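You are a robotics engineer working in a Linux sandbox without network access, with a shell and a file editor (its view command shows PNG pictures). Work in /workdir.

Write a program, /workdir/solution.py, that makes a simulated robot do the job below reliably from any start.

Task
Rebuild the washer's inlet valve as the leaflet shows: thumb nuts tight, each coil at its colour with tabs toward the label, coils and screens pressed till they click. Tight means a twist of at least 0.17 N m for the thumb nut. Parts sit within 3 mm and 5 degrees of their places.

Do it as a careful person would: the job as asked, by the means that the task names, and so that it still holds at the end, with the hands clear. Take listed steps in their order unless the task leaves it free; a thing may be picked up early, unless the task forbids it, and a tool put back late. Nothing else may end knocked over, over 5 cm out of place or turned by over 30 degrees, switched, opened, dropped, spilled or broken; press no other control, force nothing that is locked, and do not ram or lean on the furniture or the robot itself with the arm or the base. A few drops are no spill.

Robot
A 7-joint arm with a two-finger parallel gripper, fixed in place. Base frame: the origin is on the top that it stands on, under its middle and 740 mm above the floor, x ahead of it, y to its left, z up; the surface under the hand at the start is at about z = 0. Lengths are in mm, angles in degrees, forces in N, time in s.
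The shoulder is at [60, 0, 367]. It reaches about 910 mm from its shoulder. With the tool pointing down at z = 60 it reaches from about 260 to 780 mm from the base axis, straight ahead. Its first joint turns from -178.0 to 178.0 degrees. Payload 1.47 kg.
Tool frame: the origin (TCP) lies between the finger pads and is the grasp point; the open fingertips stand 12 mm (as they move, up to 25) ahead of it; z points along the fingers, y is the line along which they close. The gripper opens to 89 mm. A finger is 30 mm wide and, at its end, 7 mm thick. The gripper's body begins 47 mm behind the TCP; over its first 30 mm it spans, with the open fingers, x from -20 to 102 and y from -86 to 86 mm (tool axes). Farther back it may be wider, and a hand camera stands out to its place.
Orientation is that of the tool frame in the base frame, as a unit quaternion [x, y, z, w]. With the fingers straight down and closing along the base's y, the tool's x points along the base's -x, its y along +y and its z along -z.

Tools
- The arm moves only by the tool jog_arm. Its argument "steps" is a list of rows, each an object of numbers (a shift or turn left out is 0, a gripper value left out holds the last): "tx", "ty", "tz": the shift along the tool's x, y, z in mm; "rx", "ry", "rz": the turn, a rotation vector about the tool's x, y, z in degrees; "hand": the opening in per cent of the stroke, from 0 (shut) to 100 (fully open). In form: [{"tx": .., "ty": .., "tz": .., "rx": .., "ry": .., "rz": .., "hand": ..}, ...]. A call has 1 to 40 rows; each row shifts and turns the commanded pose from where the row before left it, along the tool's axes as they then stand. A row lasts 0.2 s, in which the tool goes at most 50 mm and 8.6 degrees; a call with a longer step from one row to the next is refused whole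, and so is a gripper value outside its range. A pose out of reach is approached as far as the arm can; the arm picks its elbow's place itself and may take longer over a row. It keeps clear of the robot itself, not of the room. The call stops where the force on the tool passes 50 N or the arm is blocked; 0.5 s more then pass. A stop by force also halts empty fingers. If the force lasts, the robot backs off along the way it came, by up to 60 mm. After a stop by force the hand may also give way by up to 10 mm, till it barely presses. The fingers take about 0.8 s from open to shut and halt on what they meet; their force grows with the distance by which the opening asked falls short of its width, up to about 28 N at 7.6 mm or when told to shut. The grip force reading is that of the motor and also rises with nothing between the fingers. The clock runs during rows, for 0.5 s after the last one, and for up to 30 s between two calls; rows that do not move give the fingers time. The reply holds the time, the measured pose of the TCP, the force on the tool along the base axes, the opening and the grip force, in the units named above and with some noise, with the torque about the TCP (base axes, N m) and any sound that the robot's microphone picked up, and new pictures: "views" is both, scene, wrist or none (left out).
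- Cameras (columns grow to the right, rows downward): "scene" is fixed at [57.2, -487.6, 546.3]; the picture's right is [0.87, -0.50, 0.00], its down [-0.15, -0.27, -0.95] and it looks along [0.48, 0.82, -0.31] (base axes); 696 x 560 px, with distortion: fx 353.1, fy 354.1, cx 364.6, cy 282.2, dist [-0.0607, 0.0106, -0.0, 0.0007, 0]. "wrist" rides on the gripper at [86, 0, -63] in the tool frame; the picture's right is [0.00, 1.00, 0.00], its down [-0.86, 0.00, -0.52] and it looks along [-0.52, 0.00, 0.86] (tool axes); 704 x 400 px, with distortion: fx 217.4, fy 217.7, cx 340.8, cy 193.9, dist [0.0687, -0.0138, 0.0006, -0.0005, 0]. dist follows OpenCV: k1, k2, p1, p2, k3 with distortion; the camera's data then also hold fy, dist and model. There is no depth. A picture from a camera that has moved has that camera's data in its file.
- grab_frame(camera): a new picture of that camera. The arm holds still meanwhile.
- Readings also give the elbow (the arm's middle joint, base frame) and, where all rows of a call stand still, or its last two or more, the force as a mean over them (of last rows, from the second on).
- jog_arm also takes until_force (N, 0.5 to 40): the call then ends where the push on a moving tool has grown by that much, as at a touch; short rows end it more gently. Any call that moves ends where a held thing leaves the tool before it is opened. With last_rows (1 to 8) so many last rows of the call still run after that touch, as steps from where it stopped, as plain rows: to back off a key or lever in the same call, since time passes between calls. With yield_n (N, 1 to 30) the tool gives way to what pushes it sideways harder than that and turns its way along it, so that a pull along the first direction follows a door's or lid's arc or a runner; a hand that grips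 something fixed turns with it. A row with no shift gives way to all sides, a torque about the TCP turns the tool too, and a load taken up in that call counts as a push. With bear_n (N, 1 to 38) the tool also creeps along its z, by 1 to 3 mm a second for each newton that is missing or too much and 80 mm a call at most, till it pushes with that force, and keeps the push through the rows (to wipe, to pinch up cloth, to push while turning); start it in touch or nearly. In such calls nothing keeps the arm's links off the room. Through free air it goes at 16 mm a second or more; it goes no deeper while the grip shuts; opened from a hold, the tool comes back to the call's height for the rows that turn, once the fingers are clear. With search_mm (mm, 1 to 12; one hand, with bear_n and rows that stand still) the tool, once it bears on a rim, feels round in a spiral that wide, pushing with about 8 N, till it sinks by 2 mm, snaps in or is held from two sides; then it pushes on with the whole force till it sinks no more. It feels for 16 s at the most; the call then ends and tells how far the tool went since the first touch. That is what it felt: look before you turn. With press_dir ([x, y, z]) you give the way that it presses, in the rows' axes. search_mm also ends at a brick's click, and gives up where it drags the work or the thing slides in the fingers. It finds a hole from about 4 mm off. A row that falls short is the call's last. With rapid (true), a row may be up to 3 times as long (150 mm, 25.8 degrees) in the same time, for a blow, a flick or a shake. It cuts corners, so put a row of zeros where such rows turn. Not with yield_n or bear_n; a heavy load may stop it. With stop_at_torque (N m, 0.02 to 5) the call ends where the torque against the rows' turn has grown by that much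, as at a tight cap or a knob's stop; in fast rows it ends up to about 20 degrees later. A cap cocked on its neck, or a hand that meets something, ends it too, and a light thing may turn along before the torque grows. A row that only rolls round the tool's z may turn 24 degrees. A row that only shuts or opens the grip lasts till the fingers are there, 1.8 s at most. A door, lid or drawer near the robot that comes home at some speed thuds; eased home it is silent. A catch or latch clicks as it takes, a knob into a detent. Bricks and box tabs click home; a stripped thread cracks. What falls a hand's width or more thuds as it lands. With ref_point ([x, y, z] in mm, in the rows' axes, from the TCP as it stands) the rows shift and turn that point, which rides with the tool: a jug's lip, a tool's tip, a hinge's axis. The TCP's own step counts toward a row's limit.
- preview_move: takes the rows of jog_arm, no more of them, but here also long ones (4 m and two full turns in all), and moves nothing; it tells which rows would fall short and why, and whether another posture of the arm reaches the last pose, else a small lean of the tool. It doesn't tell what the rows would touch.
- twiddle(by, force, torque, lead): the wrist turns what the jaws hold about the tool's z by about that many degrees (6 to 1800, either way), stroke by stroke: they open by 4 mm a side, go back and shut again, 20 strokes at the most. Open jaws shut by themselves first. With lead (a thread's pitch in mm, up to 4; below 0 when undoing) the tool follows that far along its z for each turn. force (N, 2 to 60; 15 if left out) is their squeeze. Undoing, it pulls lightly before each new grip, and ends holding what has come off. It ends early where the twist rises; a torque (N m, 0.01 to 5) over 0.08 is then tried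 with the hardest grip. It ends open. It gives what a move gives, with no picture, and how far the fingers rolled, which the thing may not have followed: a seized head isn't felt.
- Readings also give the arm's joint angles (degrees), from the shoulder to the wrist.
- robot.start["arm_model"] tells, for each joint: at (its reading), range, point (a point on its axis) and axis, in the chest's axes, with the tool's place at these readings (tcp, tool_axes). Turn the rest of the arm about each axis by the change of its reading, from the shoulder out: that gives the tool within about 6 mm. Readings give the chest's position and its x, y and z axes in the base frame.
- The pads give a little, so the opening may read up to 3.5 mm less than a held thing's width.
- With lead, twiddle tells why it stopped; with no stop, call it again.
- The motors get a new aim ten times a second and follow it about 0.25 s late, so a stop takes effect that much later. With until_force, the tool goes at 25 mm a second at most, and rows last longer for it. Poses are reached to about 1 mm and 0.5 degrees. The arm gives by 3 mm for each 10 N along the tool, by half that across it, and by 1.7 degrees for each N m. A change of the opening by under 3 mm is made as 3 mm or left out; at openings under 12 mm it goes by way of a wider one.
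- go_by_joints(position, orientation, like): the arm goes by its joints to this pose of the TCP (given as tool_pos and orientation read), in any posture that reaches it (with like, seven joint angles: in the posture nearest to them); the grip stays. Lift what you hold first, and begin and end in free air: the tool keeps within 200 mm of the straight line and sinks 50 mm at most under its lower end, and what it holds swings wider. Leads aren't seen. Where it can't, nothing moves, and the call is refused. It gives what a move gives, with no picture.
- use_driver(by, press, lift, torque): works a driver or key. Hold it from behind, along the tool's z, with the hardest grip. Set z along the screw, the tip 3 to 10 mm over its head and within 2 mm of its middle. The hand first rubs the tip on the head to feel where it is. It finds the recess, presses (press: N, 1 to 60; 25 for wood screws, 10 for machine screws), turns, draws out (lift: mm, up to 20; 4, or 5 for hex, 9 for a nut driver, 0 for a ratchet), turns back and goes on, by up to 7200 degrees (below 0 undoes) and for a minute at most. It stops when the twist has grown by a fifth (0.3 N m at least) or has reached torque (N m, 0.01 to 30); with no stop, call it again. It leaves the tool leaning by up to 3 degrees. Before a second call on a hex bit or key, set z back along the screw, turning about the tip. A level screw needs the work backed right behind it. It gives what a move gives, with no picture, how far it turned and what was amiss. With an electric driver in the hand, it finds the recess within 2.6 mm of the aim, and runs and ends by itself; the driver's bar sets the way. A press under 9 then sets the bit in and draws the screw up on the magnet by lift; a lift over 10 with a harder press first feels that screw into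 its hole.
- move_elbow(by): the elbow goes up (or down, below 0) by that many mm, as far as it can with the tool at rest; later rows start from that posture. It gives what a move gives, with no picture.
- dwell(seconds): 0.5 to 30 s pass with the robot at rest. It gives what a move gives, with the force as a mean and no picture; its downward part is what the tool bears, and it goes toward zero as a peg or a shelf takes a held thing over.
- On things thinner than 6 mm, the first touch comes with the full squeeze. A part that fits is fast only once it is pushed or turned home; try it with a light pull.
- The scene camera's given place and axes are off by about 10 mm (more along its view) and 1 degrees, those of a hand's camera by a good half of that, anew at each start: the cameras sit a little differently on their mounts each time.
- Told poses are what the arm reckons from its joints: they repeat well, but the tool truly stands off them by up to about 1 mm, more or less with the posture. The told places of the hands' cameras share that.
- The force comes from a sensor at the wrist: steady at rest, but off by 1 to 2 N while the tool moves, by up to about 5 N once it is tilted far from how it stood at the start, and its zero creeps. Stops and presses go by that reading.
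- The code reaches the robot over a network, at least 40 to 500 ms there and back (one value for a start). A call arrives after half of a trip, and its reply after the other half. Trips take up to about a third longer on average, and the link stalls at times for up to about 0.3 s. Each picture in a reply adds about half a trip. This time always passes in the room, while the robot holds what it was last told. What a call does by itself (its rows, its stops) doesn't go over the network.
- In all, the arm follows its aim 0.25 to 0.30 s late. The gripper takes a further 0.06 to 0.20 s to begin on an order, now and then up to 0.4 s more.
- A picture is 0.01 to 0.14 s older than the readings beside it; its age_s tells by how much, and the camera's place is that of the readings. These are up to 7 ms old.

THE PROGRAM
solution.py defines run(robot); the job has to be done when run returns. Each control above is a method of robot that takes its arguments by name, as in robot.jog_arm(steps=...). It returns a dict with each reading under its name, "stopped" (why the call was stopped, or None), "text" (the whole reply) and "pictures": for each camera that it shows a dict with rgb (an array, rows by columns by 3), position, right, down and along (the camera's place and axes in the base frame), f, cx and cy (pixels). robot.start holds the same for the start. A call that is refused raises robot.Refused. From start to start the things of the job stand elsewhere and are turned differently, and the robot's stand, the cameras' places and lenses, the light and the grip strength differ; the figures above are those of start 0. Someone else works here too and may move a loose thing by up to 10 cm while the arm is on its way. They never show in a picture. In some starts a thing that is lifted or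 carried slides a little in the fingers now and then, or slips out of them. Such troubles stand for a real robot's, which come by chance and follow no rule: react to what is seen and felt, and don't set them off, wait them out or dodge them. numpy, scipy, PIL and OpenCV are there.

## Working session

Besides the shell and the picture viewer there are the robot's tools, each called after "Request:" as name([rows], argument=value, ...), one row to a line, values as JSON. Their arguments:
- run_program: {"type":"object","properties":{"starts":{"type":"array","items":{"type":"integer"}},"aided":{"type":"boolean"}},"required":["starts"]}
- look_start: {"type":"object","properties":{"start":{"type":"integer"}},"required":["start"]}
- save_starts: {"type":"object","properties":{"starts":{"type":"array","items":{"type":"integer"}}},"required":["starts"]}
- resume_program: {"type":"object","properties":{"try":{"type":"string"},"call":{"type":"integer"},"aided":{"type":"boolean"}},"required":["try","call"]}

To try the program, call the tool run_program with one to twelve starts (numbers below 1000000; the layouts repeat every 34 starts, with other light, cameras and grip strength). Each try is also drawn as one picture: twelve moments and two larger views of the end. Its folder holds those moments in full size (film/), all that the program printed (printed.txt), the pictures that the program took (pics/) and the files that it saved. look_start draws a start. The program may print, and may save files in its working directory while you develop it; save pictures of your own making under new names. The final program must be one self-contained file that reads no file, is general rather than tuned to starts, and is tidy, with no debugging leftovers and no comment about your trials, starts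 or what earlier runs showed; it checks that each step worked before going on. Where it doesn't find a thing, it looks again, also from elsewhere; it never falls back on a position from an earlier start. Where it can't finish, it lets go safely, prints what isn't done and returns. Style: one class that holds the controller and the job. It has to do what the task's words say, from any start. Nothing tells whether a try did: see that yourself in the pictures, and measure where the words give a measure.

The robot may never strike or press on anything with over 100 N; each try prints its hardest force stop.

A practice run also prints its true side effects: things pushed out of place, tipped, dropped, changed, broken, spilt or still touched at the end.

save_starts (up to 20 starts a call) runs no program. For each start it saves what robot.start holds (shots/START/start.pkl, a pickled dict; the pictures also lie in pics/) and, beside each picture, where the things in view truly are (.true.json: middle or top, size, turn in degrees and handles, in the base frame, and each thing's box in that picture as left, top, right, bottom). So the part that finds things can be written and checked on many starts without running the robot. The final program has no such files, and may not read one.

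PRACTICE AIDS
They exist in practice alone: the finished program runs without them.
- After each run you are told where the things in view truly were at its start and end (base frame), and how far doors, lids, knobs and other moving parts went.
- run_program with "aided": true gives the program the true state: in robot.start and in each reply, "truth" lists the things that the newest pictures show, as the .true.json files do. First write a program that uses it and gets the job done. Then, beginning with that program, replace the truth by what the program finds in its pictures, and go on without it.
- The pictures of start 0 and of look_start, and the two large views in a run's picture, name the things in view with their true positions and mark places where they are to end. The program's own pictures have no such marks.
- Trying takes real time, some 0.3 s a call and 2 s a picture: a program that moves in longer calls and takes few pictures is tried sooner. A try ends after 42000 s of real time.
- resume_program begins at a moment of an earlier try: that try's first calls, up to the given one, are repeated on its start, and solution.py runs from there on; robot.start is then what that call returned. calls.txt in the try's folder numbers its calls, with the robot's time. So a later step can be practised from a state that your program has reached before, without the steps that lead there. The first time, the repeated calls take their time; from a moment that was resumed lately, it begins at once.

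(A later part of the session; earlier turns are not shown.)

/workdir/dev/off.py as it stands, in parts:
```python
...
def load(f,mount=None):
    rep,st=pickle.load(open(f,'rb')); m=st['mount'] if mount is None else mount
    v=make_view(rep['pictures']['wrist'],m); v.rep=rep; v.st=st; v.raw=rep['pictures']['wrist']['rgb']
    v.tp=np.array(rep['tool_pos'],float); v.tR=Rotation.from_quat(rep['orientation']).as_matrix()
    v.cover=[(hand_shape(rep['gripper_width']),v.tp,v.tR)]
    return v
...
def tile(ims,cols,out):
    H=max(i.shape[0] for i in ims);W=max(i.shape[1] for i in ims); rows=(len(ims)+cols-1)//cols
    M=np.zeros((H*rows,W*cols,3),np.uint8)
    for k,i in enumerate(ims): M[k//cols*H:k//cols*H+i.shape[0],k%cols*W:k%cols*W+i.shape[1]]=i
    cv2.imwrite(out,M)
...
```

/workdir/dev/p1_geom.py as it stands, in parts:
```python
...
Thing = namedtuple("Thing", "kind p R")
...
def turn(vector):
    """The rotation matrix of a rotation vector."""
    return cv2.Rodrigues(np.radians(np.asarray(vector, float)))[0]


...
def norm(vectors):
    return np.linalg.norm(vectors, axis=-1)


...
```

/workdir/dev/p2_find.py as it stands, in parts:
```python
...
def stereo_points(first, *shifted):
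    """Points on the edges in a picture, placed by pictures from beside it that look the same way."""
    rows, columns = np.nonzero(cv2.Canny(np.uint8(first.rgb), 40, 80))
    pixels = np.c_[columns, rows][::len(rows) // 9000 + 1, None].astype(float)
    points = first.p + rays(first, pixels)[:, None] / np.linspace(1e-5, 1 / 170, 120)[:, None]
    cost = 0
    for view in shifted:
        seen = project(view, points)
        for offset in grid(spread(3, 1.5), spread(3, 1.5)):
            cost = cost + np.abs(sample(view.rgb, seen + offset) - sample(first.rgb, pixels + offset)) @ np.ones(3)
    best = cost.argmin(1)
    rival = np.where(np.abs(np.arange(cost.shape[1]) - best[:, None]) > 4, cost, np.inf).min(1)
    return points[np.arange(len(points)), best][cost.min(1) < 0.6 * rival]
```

Request:
run_program(starts=[0,6,12,18,23,32], aided=true)

```text
start 0: the program ran to its end; ended at 90 s after 44 calls; force stops 0; side effects: none; picture: runs/010_start0/film.png
truly, at the start (base frame, mm): inlet valve body middle [487.0, 269.0, 30.0], turned -173.0 degrees; diaphragm middle [193.0, 231.0, 11.0], turned -2.0 degrees; guide tube middle [195.0, 286.0, 25.0], turned -2.0 degrees; diaphragm middle [248.0, 229.0, 11.0], turned -2.0 degrees; guide tube middle [250.0, 284.0, 25.0], turned -2.0 degrees; diaphragm middle [303.0, 227.0, 11.0], turned -2.0 degrees; guide tube middle [305.0, 282.0, 25.0], turned -2.0 degrees; retainer plate middle [736.0, 323.0, 17.0], turned -2.0 degrees; thumb nut middle [699.0, 269.0, 13.0], turned -2.0 degrees; thumb nut middle [769.0, 267.0, 13.0], turned -2.0 degrees; red coil middle [798.0, 211.0, 23.0], turned -2.0 degrees; yellow coil middle [668.0, 215.0, 23.0], turned -2.0 degrees; blue coil middle [733.0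, 213.0, 23.0], turned -2.0 degrees; inlet screen middle [221.0, 340.0, 16.0], turned -2.0 degrees; inlet screen middle [281.0, 338.0, 16.0], turned -2.0 degrees; inlet valve leaflet middle [284.0, 536.0, 132.0], turned -10.0 degrees
truly, at the end (base frame, mm): inlet valve body middle [487.0, 269.0, 30.0], turned -173.0 degrees; diaphragm middle [193.0, 231.0, 11.0], turned -2.0 degrees; guide tube middle [195.0, 286.0, 25.0], turned -2.0 degrees; diaphragm middle [248.0, 229.0, 11.0], turned -2.0 degrees; guide tube middle [250.0, 284.0, 25.0], turned -2.0 degrees; diaphragm middle [303.0, 227.0, 11.0], turned -2.0 degrees; guide tube middle [305.0, 282.0, 25.0], turned -2.0 degrees; retainer plate middle [736.0, 323.0, 17.0], turned -2.0 degrees; thumb nut middle [699.0, 269.0, 13.0], turned -2.0 degrees; thumb nut middle [769.0, 267.0, 13.0], turned -2.0 degrees; red coil middle [798.0, 211.0, 23.0], turned -2.0 degrees; yellow coil middle [668.0, 215.0, 23.0], turned -2.0 degrees; blue coil middle [733.0, 213.0, 23.0], turned -2.0 degrees; inlet screen middle [221.0, 340.0, 16.0], turned -2.0 degrees; inlet screen middle [281.0, 338.0, 16.0], turned -2.0 degrees; diaphragm tray middle [250.0, 284.0, 4.0], turned -2.0 degrees

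start 6: the program ran to its end; ended at 75 s after 44 calls; force stops 0; side effects: none; picture: runs/010_start6/film.png
truly, at the start (base frame, mm): inlet valve body middle [507.0, -164.0, 23.0], turned -122.0 degrees; diaphragm middle [664.0, -406.0, 4.0], turned 122.0 degrees; guide tube middle [618.0, -435.0, 18.0], turned 122.0 degrees; diaphragm middle [635.0, -359.0, 4.0], turned 122.0 degrees; guide tube middle [588.0, -389.0, 18.0], turned 122.0 degrees; diaphragm middle [606.0, -313.0, 4.0], turned 122.0 degrees; guide tube middle [559.0, -342.0, 18.0], turned 122.0 degrees; retainer plate middle [272.0, 11.0, 10.0], turned 113.0 degrees; thumb nut middle [336.0, 1.0, 6.0], turned 113.0 degrees; thumb nut middle [309.0, 65.0, 6.0], turned 113.0 degrees; red coil middle [348.0, 114.0, 16.0], turned 113.0 degrees; yellow coil middle [399.0, -6.0, 16.0], turned 113.0 degrees; blue coil middle [373.0, 54.0, 16.0], turned 113.0 degrees; inlet screen middle [558.0, -443.0, 9.0], turned 122.0 degrees; inlet screen middle [526.0, -393.0, 9.0], turned 122.0 degrees; inlet valve leaflet middle [420.0, -515.0, 125.0], turned 123.0 degrees
truly, at the end (base frame, mm): inlet valve body middle [507.0, -164.0, 23.0], turned -122.0 degrees; diaphragm middle [635.0, -359.0, 4.0], turned 122.0 degrees; guide tube middle [588.0, -389.0, 18.0], turned 122.0 degrees; diaphragm middle [606.0, -313.0, 4.0], turned 122.0 degrees; guide tube middle [559.0, -342.0, 18.0], turned 122.0 degrees; retainer plate middle [272.0, 11.0, 10.0], turned 113.0 degrees; thumb nut middle [336.0, 1.0, 6.0], turned 113.0 degrees; thumb nut middle [309.0, 65.0, 6.0], turned 113.0 degrees; red coil middle [348.0, 114.0, 16.0], turned 113.0 degrees; yellow coil middle [399.0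, -6.0, 16.0], turned 113.0 degrees; blue coil middle [373.0, 54.0, 16.0], turned 113.0 degrees; inlet screen middle [558.0, -443.0, 9.0], turned 122.0 degrees; inlet screen middle [526.0, -393.0, 9.0], turned 122.0 degrees; diaphragm tray middle [588.0, -389.0, -3.0], turned 122.0 degrees; coil tray middle [323.0, 33.0, -1.0], turned 113.0 degrees; small red t-shirt middle [187.0, -201.0, 23.0], its own corners (two of the hem, then the upper outer ends) [[166.0, -227.0, 1.0], [191.0, -219.0, -6.0], [282.0, -242.0, -6.0], [110.0, -131.0, -6.0]], the middle of its top edge [215.0, -163.0, -6.0], 22% lying open

start 12: the program ran to its end; ended at 75 s after 44 calls; force stops 0; side effects: none; picture: runs/010_start12/film.png
truly, at the start (base frame, mm): inlet valve body middle [458.0, 170.0, 23.0], turned -55.0 degrees; diaphragm middle [162.0, 143.0, 4.0], turned 5.0 degrees; guide tube middle [157.0, 197.0, 17.0], turned 5.0 degrees; diaphragm middle [217.0, 148.0, 4.0], turned 5.0 degrees; guide tube middle [212.0, 203.0, 17.0], turned 5.0 degrees; diaphragm middle [272.0, 153.0, 4.0], turned 5.0 degrees; guide tube middle [267.0, 208.0, 17.0], turned 5.0 degrees; retainer plate middle [700.0, 319.0, 9.0], turned -1.0 degrees; thumb nut middle [664.0, 265.0, 6.0], turned -1.0 degrees; thumb nut middle [734.0, 264.0, 6.0], turned -1.0 degrees; red coil middle [763.0, 208.0, 15.0], turned -1.0 degrees; yellow coil middle [633.0, 210.0, 15.0], turned -1.0 degrees; blue coil middle [698.0, 209.0, 15.0], turned -1.0 degrees; inlet screen middle [177.0, 254.0, 9.0], turned 5.0 degrees; inlet screen middle [236.0, 260.0, 9.0], turned 5.0 degrees; inlet valve leaflet middle [165.0, 422.0, 125.0], turned 9.0 degrees
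truly, at the end (base frame, mm): inlet valve body middle [458.0, 170.0, 23.0], turned -55.0 degrees; diaphragm middle [162.0, 143.0, 4.0], turned 5.0 degrees; guide tube middle [157.0, 197.0, 17.0], turned 5.0 degrees; diaphragm middle [217.0, 148.0, 4.0], turned 5.0 degrees; guide tube middle [212.0, 203.0, 17.0], turned 5.0 degrees; diaphragm middle [272.0, 153.0, 4.0], turned 5.0 degrees; guide tube middle [267.0, 208.0, 17.0], turned 5.0 degrees; retainer plate middle [700.0, 319.0, 9.0], turned -1.0 degrees; thumb nut middle [664.0, 265.0, 6.0], turned -1.0 degrees; thumb nut middle [734.0, 264.0, 6.0], turned -1.0 degrees; red coil middle [763.0, 208.0, 15.0], turned -1.0 degrees; yellow coil middle [633.0, 210.0, 15.0], turned -1.0 degrees; blue coil middle [698.0, 209.0, 15.0], turned -1.0 degrees; inlet screen middle [177.0, 254.0, 9.0], turned 5.0 degrees; inlet screen middle [236.0, 260.0, 9.0], turned 5.0 degrees; diaphragm tray middle [212.0, 203.0, -3.0], turned 5.0 degrees

start 18: the program ran to its end; ended at 73 s after 44 calls; force stops 0; side effects: none; picture: runs/010_start18/film.png
truly, at the start (base frame, mm): inlet valve body middle [436.0, 253.0, 25.0], turned 77.0 degrees; diaphragm middle [158.0, 121.0, 6.0], turned 14.0 degrees; guide tube middle [144.0, 175.0, 20.0], turned 14.0 degrees; diaphragm middle [211.0, 135.0, 6.0], turned 14.0 degrees; guide tube middle [198.0, 188.0, 20.0], turned 14.0 degrees; diaphragm middle [265.0, 148.0, 6.0], turned 14.0 degrees; guide tube middle [251.0, 201.0, 20.0], turned 14.0 degrees; retainer plate middle [655.0, 360.0, 12.0], turned 14.0 degrees; thumb nut middle [634.0, 298.0, 8.0], turned 14.0 degrees; thumb nut middle [702.0, 315.0, 8.0], turned 14.0 degrees; red coil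 middle [744.0, 269.0, 18.0], turned 14.0 degrees; yellow coil middle [618.0, 237.0, 18.0], turned 14.0 degrees; blue coil middle [681.0, 253.0, 18.0], turned 14.0 degrees; inlet screen middle [155.0, 234.0, 11.0], turned 14.0 degrees; inlet screen middle [213.0, 249.0, 11.0], turned 14.0 degrees; inlet valve leaflet middle [87.0, 448.0, 127.0], turned 13.0 degrees
truly, at the end (base frame, mm): inlet valve body middle [436.0, 253.0, 25.0], turned 77.0 degrees; diaphragm middle [158.0, 121.0, 6.0], turned 14.0 degrees; guide tube middle [144.0, 175.0, 20.0], turned 14.0 degrees; diaphragm middle [211.0, 135.0, 6.0], turned 14.0 degrees; guide tube middle [198.0, 188.0, 20.0], turned 14.0 degrees; diaphragm middle [265.0, 148.0, 6.0], turned 14.0 degrees; guide tube middle [251.0, 201.0, 20.0], turned 14.0 degrees; retainer plate middle [655.0, 360.0, 12.0], turned 14.0 degrees; thumb nut middle [634.0, 298.0, 8.0], turned 14.0 degrees; thumb nut middle [702.0, 315.0, 8.0], turned 14.0 degrees; red coil middle [744.0, 269.0, 18.0], turned 14.0 degrees; yellow coil middle [618.0, 237.0, 18.0], turned 14.0 degrees; blue coil middle [681.0, 253.0, 18.0], turned 14.0 degrees; inlet screen middle [155.0, 234.0, 11.0], turned 14.0 degrees; inlet screen middle [213.0, 249.0, 11.0], turned 14.0 degrees; coil tray middle [668.0, 307.0, 1.0], turned 14.0 degrees

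start 23: the program ran to its end; ended at 72 s after 44 calls; force stops 0; side effects: none; picture: runs/010_start23/film.png
truly, at the start (base frame, mm): inlet valve body middle [379.0, -406.0, 22.0], turned 23.0 degrees; diaphragm middle [371.0, -686.0, 3.0], turned 93.0 degrees; guide tube middle [316.0, -689.0, 16.0], turned 93.0 degrees; diaphragm middle [368.0, -631.0, 3.0], turned 93.0 degrees; guide tube middle [313.0, -634.0, 16.0], turned 93.0 degrees; diaphragm middle [365.0, -576.0, 3.0], turned 93.0 degrees; guide tube middle [310.0, -579.0, 16.0], turned 93.0 degrees; retainer plate middle [225.0, -140.0, 8.0], turned 87.0 degrees; thumb nut middle [278.0, -178.0, 5.0], turned 87.0 degrees; thumb nut middle [282.0, -108.0, 5.0], turned 87.0 degrees; red coil middle [339.0, -81.0, 14.0], turned 87.0 degrees; yellow coil middle [331.0, -211.0, 14.0], turned 87.0 degrees; blue coil middle [335.0, -146.0, 14.0], turned 87.0 degrees; inlet screen middle [260.0, -667.0, 8.0], turned 93.0 degrees; inlet screen middle [257.0, -607.0, 8.0], turned 93.0 degrees; small red t-shirt middle [54.0, -274.0, 22.0], its own corners (two of the hem, then the upper outer ends) [[23.0, -287.0, 0.0], [49.0, -293.0, -8.0], [117.0, -357.0, -8.0], [21.0, -176.0, -7.0]], the middle of its top edge [97.0, -255.0, -7.0], 22% lying open
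truly, at the end (base frame, mm): inlet valve body middle [379.0, -406.0, 22.0], turned 23.0 degrees; diaphragm middle [371.0, -686.0, 3.0], turned 93.0 degrees; guide tube middle [316.0, -689.0, 16.0], turned 93.0 degrees; diaphragm middle [368.0, -631.0, 3.0], turned 93.0 degrees; guide tube middle [313.0, -634.0, 16.0], turned 93.0 degrees; diaphragm middle [365.0, -576.0, 3.0], turned 93.0 degrees; guide tube middle [310.0, -579.0, 16.0], turned 93.0 degrees; retainer plate middle [225.0, -140.0, 8.0], turned 87.0 degrees; thumb nut middle [278.0, -178.0, 5.0], turned 87.0 degrees; thumb nut middle [282.0, -108.0, 5.0], turned 87.0 degrees; red coil middle [339.0, -81.0, 14.0], turned 87.0 degrees; yellow coil middle [331.0, -211.0, 14.0], turned 87.0 degrees; blue coil middle [335.0, -146.0, 14.0], turned 87.0 degrees; inlet screen middle [260.0, -667.0, 8.0], turned 93.0 degrees; inlet screen middle [257.0, -607.0, 8.0], turned 93.0 degrees; diaphragm tray middle [313.0, -634.0, -4.0], turned 93.0 degrees

start 32: the program ran to its end; ended at 74 s after 44 calls; force stops 0; side effects: none; picture: runs/010_start32/film.png
truly, at the start (base frame, mm): inlet valve body middle [463.0, 56.0, 22.0], turned 1.0 degrees; diaphragm middle [183.0, 76.0, 3.0], turned 0.0 degrees; guide tube middle [183.0, 131.0, 17.0], turned 0.0 degrees; diaphragm middle [238.0, 76.0, 3.0], turned 0.0 degrees; guide tube middle [238.0, 131.0, 17.0], turned 0.0 degrees; diaphragm middle [293.0, 76.0, 3.0], turned 0.0 degrees; guide tube middle [293.0, 131.0, 17.0], turned 0.0 degrees; retainer plate middle [756.0, 190.0, 9.0], turned -16.0 degrees; thumb nut middle [707.0, 147.0, 5.0], turned -16.0 degrees; thumb nut middle [775.0, 127.0, 5.0], turned -16.0 degrees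; red coil middle [788.0, 66.0, 15.0], turned -16.0 degrees; yellow coil middle [663.0, 102.0, 15.0], turned -16.0 degrees; blue coil middle [726.0, 84.0, 15.0], turned -16.0 degrees; inlet screen middle [208.0, 186.0, 8.0], turned 0.0 degrees; inlet screen middle [268.0, 186.0, 8.0], turned 0.0 degrees; inlet valve leaflet middle [212.0, 362.0, 125.0], turned 6.0 degrees
truly, at the end (base frame, mm): inlet valve body middle [463.0, 56.0, 22.0], turned 1.0 degrees; diaphragm middle [183.0, 76.0, 3.0], turned 0.0 degrees; guide tube middle [183.0, 131.0, 17.0], turned 0.0 degrees; diaphragm middle [238.0, 76.0, 3.0], turned 0.0 degrees; guide tube middle [238.0, 131.0, 17.0], turned 0.0 degrees; diaphragm middle [293.0, 76.0, 3.0], turned 0.0 degrees; guide tube middle [293.0, 131.0, 17.0], turned 0.0 degrees; retainer plate middle [756.0, 190.0, 9.0], turned -16.0 degrees; thumb nut middle [707.0, 147.0, 5.0], turned -16.0 degrees; thumb nut middle [775.0, 127.0, 5.0], turned -16.0 degrees; red coil middle [788.0, 66.0, 15.0], turned -16.0 degrees; yellow coil middle [663.0, 102.0, 15.0], turned -16.0 degrees; blue coil middle [726.0, 84.0, 15.0], turned -16.0 degrees; inlet screen middle [208.0, 186.0, 8.0], turned 0.0 degrees; inlet screen middle [268.0, 186.0, 8.0], turned 0.0 degrees; diaphragm tray middle [238.0, 131.0, -4.0], turned 0.0 degrees
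```

```bash
cd /workdir/dev && cut -c1-150 ../runs/010_start12/log.txt; for s in 0 6 18 23 32; do grep -E "match" ../runs/010_start$s/log.txt | awk '{printf $3" "}'; grep -E "calib" ../runs/010_start$s/log.txt | tail -1; done; cat > /tmp/a.py <<'E'
exec(open('/workdir/dev/off.py').read())
ims=[]
for s in (0,6,12,18,23,32):
    st=pickle.load(open(sorted(glob.glob(f'/workdir/runs/010_start{s}/v*.pkl'))[-1],'rb'))[1]; T=pickle.load(open(f'/workdir/runs/010_start{s}/truth0.pkl','rb'))
    V=Thing(*st['valve']); im=np.full((400,400,3),255,np.uint8); f=lambda p:tuple(np.int32(200+(np.array(p[:2],float)-V.p[:2])*[1,-1]/3.5))
    for p in st['tall']: cv2.circle(im,f(p),1,cv2.applyColorMap(np.uint8([[(p[2]-70)]]),cv2.COLORMAP_JET)[0,0].tolist(),-1)
    for t in T:
        if 'size' in t and 'yaw' in t: cv2.polylines(im,[np.array([f(t['centre']+turn(Z*t['yaw'])@(np.array(t['size'])*[a,b,0]/2)) for a,b in((1,1),(1,-1),(-1,-1),(-1,1))])],True,(0,0,0))
    cv2.rectangle(im,f([-135,-130]),f([138,215]),(128,128,128)); ims.append(im)
tile(ims,3,'/tmp/m.png')
E
python3 /tmp/a.py
```

```text
#3 spot <valve [460.73 173.67 5.50] z[0.00 0.00 1.00] yaw-55.1> 0.50
#3 0.62
#21 tall 3 1334 1182
#21 3.87
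#24 match 0.66 <valve [466.73 171.76 6.78] z[-0.00 0.00 1.00] yaw-55.1>
#24 calib 0.43 [-0.00 0.00 0.00 -0.44 -0.39 -0.14] [464.79 172.66 7.55] [-0.00 -0.01 -55.06] 0.74
#28 match 0.69 <valve [446.51 179.61 4.96] z[-0.00 0.00 1.00] yaw-55.2>
#28 calib 0.03 [-1.18 12.34 5.48 -0.23 -0.33 -0.08] [452.71 168.44 6.51] [-0.03 -0.10 -55.15] 1.31
#32 match 0.72 <valve [457.98 164.70 5.33] z[-0.00 0.01 1.00] yaw-55.1>
#32 calib 0.18 [-0.78 6.65 17.70 -0.13 -0.10 -0.37] [454.30 167.90 -7.14] [-0.05 -0.17 -54.80] 2.10
#36 match 0.64 <valve [453.96 167.83 -7.49] z[-0.00 0.00 1.00] yaw-54.8>
#36 calib 0.63 [-0.70 6.87 17.41 -0.08 -0.13 -0.25] [454.24 167.94 -6.93] [-0.04 -0.13 -54.92] 2.64
#40 match 0.69 <valve [453.99 168.49 -6.74] z[-0.01 0.00 1.00] yaw-54.9>
#40 calib 0.63 [-1.16 6.40 17.94 -0.12 0.03 -0.42] [454.20 168.00 -7.49] [-0.04 -0.22 -54.70] 2.71
#44 match 0.74 <valve [454.36 167.91 -7.49] z[-0.01 -0.00 1.00] yaw-54.7>
#44 calib 0.73 [-1.14 6.48 18.09 -0.09 0.01 -0.28] [454.23 167.98 -7.61] [-0.03 -0.26 -54.84] 3.28
#44 10.15
0.74 0.70 0.73 0.71 0.78 0.68 #44 calib 0.68 [3.67 -4.77 -0.11 -0.37 0.08 0.07] [486.28 274.87 -0.46] [-0.01 -0.05 -172.66] 0.89
0.69 0.75 0.74 0.66 0.72 0.68 #44 calib 0.68 [-7.83 -0.21 -7.14 -0.62 -0.19 0.56] [502.89 -161.22 -7.16] [-0.00 -0.09 -121.76] 1.08
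0.73 0.66 0.70 0.75 0.75 0.75 #44 calib 0.75 [-0.13 1.72 1.04 -0.03 0.14 0.36] [439.88 251.97 -5.82] [0.02 0.19 77.36] 2.42
0.67 0.76 0.78 0.70 0.69 0.72 #44 calib 0.73 [-2.99 -4.25 0.00 -0.33 0.41 -0.04] [381.05 -410.61 -8.46] [0.14 -0.08 22.49] 1.80
0.76 0.68 0.74 0.72 0.75 0.69 #44 calib 0.69 [-1.83 -2.12 11.09 -0.45 -0.20 -0.57] [463.74 51.29 -7.37] [0.25 -0.12 1.08] 3.12
```

View /tmp/m.png

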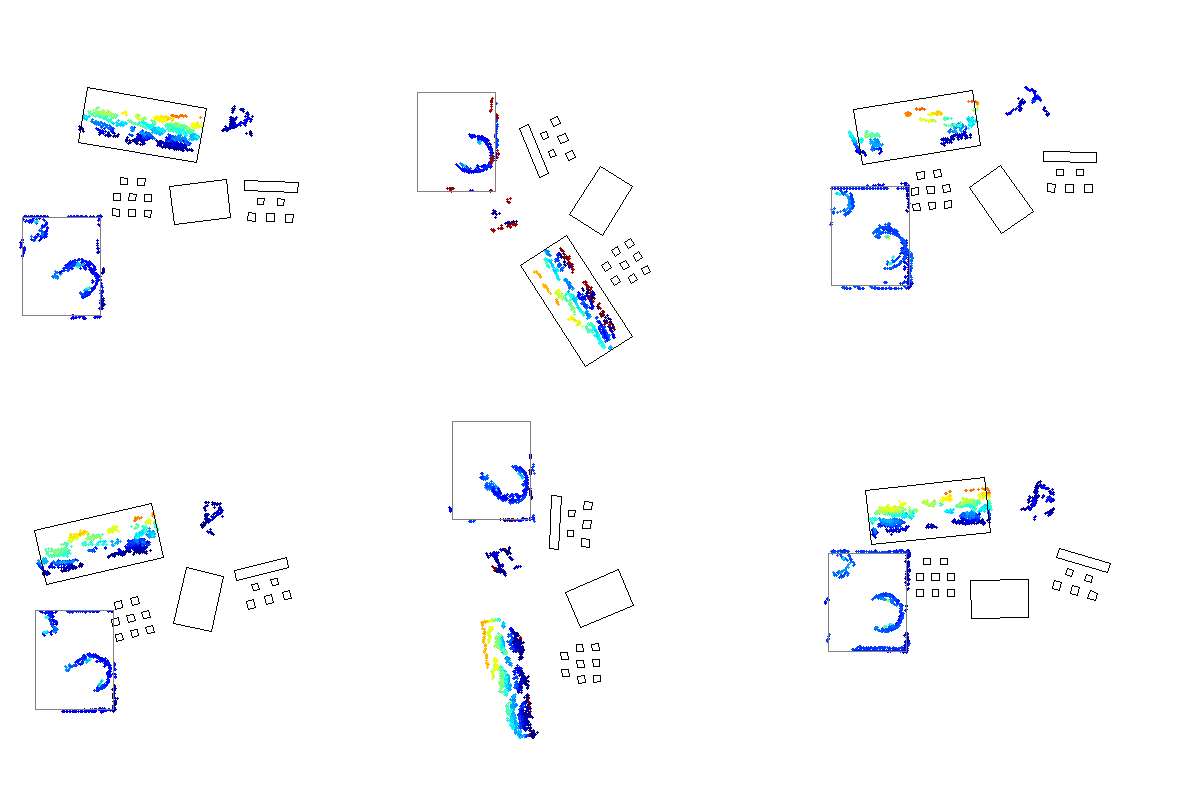

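```bash
cd /workdir && grep -l "in reach" -r runs/*/*.txt | head; grep -h -i -E "reach|short" runs/002_start1/printed.txt | cut -c1-420 | awk 'NR%3==1' | head -24; grep -n -B12 -A6 preview runs/002_start1/solution.py | tail -32
```

```text
runs/005_start19/printed.txtgrep: runs/002_start1/printed.txt: No such file or directory
grep: runs/002_start1/solution.py: No such file or directory
```

```bash
cd /workdir && grep -h -i -E "reach|short" runs/005_start19/printed.txt | cut -c1-400 | head -14; grep -n -B8 -A3 preview runs/005_start19/solution.py | tail -16
```

```text
[146. 115.  25.] 0 {'stopped': None, 'text': "would fall short: row 3, 4, 5, 6, 7, 8, 9, 10 (row 3: the arm would meet the robot's body; short by 10.0 mm and 0.0 degrees; no clear posture reaches the last pose from here; it does with the tool turned by [0.0, 15.0, 0.0] degrees about the base axes)", 'would fall short': "row 3, 4, 5, 6, 7, 8, 9, 10 (row 3: the arm would meet the robot's body; short
[146. 115.  25.] 15 {'stopped': None, 'text': 'every row is in reach', 'every row is in reach': '', 'truth': [{'name': 'inlet valve body', 'centre': [512.0, -87.0, 23.0], 'size': [200.0, 134.0, 61.0], 'yaw': -160.0, 'tilt': 0, 'foot_top_z': [-7.0, 54.0]}, {'name': 'diaphragm', 'centre': [268.0, 72.0, 4.0], 'size': [24.0, 24.0, 13.0], 'yaw': -40.0, 'tilt': 0, 'foot_top_z': [-2.0, 11.0]}, {'name': '
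[146. 115.  25.] 25 {'stopped': None, 'text': 'every row is in reach', 'every row is in reach': '', 'truth': [{'name': 'inlet valve body', 'centre': [512.0, -87.0, 23.0], 'size': [200.0, 134.0, 61.0], 'yaw': -160.0, 'tilt': 0, 'foot_top_z': [-7.0, 54.0]}, {'name': 'diaphragm', 'centre': [268.0, 72.0, 4.0], 'size': [24.0, 24.0, 13.0], 'yaw': -40.0, 'tilt': 0, 'foot_top_z': [-2.0, 11.0]}, {'name': '
[145. 170.  45.] 20 {'stopped': None, 'text': 'every row is in reach', 'every row is in reach': '', 'truth': [{'name': 'inlet valve body', 'centre': [512.0, -87.0, 23.0], 'size': [200.0, 134.0, 61.0], 'yaw': -160.0, 'tilt': 0, 'foot_top_z': [-7.0, 54.0]}, {'name': 'diaphragm', 'centre': [268.0, 72.0, 4.0], 'size': [24.0, 24.0, 13.0], 'yaw': -40.0, 'tilt': 0, 'foot_top_z': [-2.0, 11.0]}, {'name': '
89-        b.jog([{'hand':h}]); b.move([P[0],P[1],28],R)
90-        b.jog([{'tz':1}]*35,until_force=2); print('TOUCH',h,b.rep['gripper_width'],b.p,b.rep['force'],b.rep['stopped'],b.rep['time_s'])
91-        if h==0: print(b.rep['text'])
92-        b.move([P[0],P[1],40],R)
93-        if h in (100,40,12,0): b.snap(f'hand{h}')
94-    b.move([P[0],P[1],170],R); b.jog([{'hand':100}])
95-    for T,lean in (([146,115,25],0),([146,115,25],15),([146,115,25],25),([145,170,45],20)):
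96-        Rt=tool(180,lean); T=np.array(T,float); A=T-Rt[:,2]*150+[60,0,0]
97:        rep=robot.preview_move(steps=b.rows(A,Rt,1e3,400)+b.rows(T,Rt,20,400,A,Rt)); print(T,lean,rep)
98-    k=0
99-    for yw,lean,dist in ((180,-28,150),(180,0,150),(120,-28,150),(70,0,150),(20,0,150),(70,-28,150),(-120,-28,150),(-70,0,150),(-120,10,170),(110,15,170),(180,-28,230),(90,0,230)):
100-        p,R=b.cam_pose([512,-87,40],dist,yw,lean)
```

```bash
cd /workdir/dev && cat > /tmp/a.py <<'E'
exec(open('/workdir/dev/off.py').read())
src=open('/workdir/dev/p2_find.py').read()
ims=[]
for s in (12,18,6,0):
  fs=sorted(glob.glob(f'/workdir/runs/010_start{s}/v*.pkl')); st=pickle.load(open(fs[-1],'rb'))[1]; T=pickle.load(open(f'/workdir/runs/010_start{s}/truth0.pkl','rb'))
  vs=[load(f,st['mount']) for f in fs[1:10]]
  for can,ratio in (('20, 45','0.7'),('20, 45','0.85')):
    exec(src.replace('40, 80',can).replace('0.6 * rival',ratio+' * rival').replace('9000','14000'))
    V=Thing(*st['valve']); t0=time.time()
    P=np.vstack([stereo_points(*vs[i:i+3]) for i in (0,3,6)]); o=P-V.p
    P=P[(o[:,2]>60)&(o[:,2]<330)&(norm(o[:,:2])>110)]; P=P[cKDTree(P).query_ball_point(P,18,return_length=True)>6]; print(len(P),time.time()-t0)
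    im=np.full((300,340,3),255,np.uint8); f=lambda p:tuple(np.int32([190,150]+(np.array(p[:2],float)-V.p[:2])*[1,-1]/3.5))
    for p in P: cv2.circle(im,f(p),1,cv2.applyColorMap(np.uint8([[np.clip(p[2]-50,0,255)]]),cv2.COLORMAP_JET)[0,0].tolist(),-1)
    for t in T:
        if 'size' in t and 'yaw' in t: cv2.polylines(im,[np.array([f(t['centre']+turn(Z*t['yaw'])@(np.array(t['size'])*[a,b,0]/2)) for a,b in((1,1),(1,-1),(-1,-1),(-1,1))])],True,(0,0,0))
    ims.append(im)
tile(ims,4,'/tmp/m.png')
E
python3 /tmp/a.py
```

```text
1450 4.117392539978027
2167 3.9546382427215576
2416 4.422307968139648
3025 4.029259443283081
1898 3.9887397289276123
2650 3.8489561080932617
2612 4.261204957962036
3413 4.109531879425049
```

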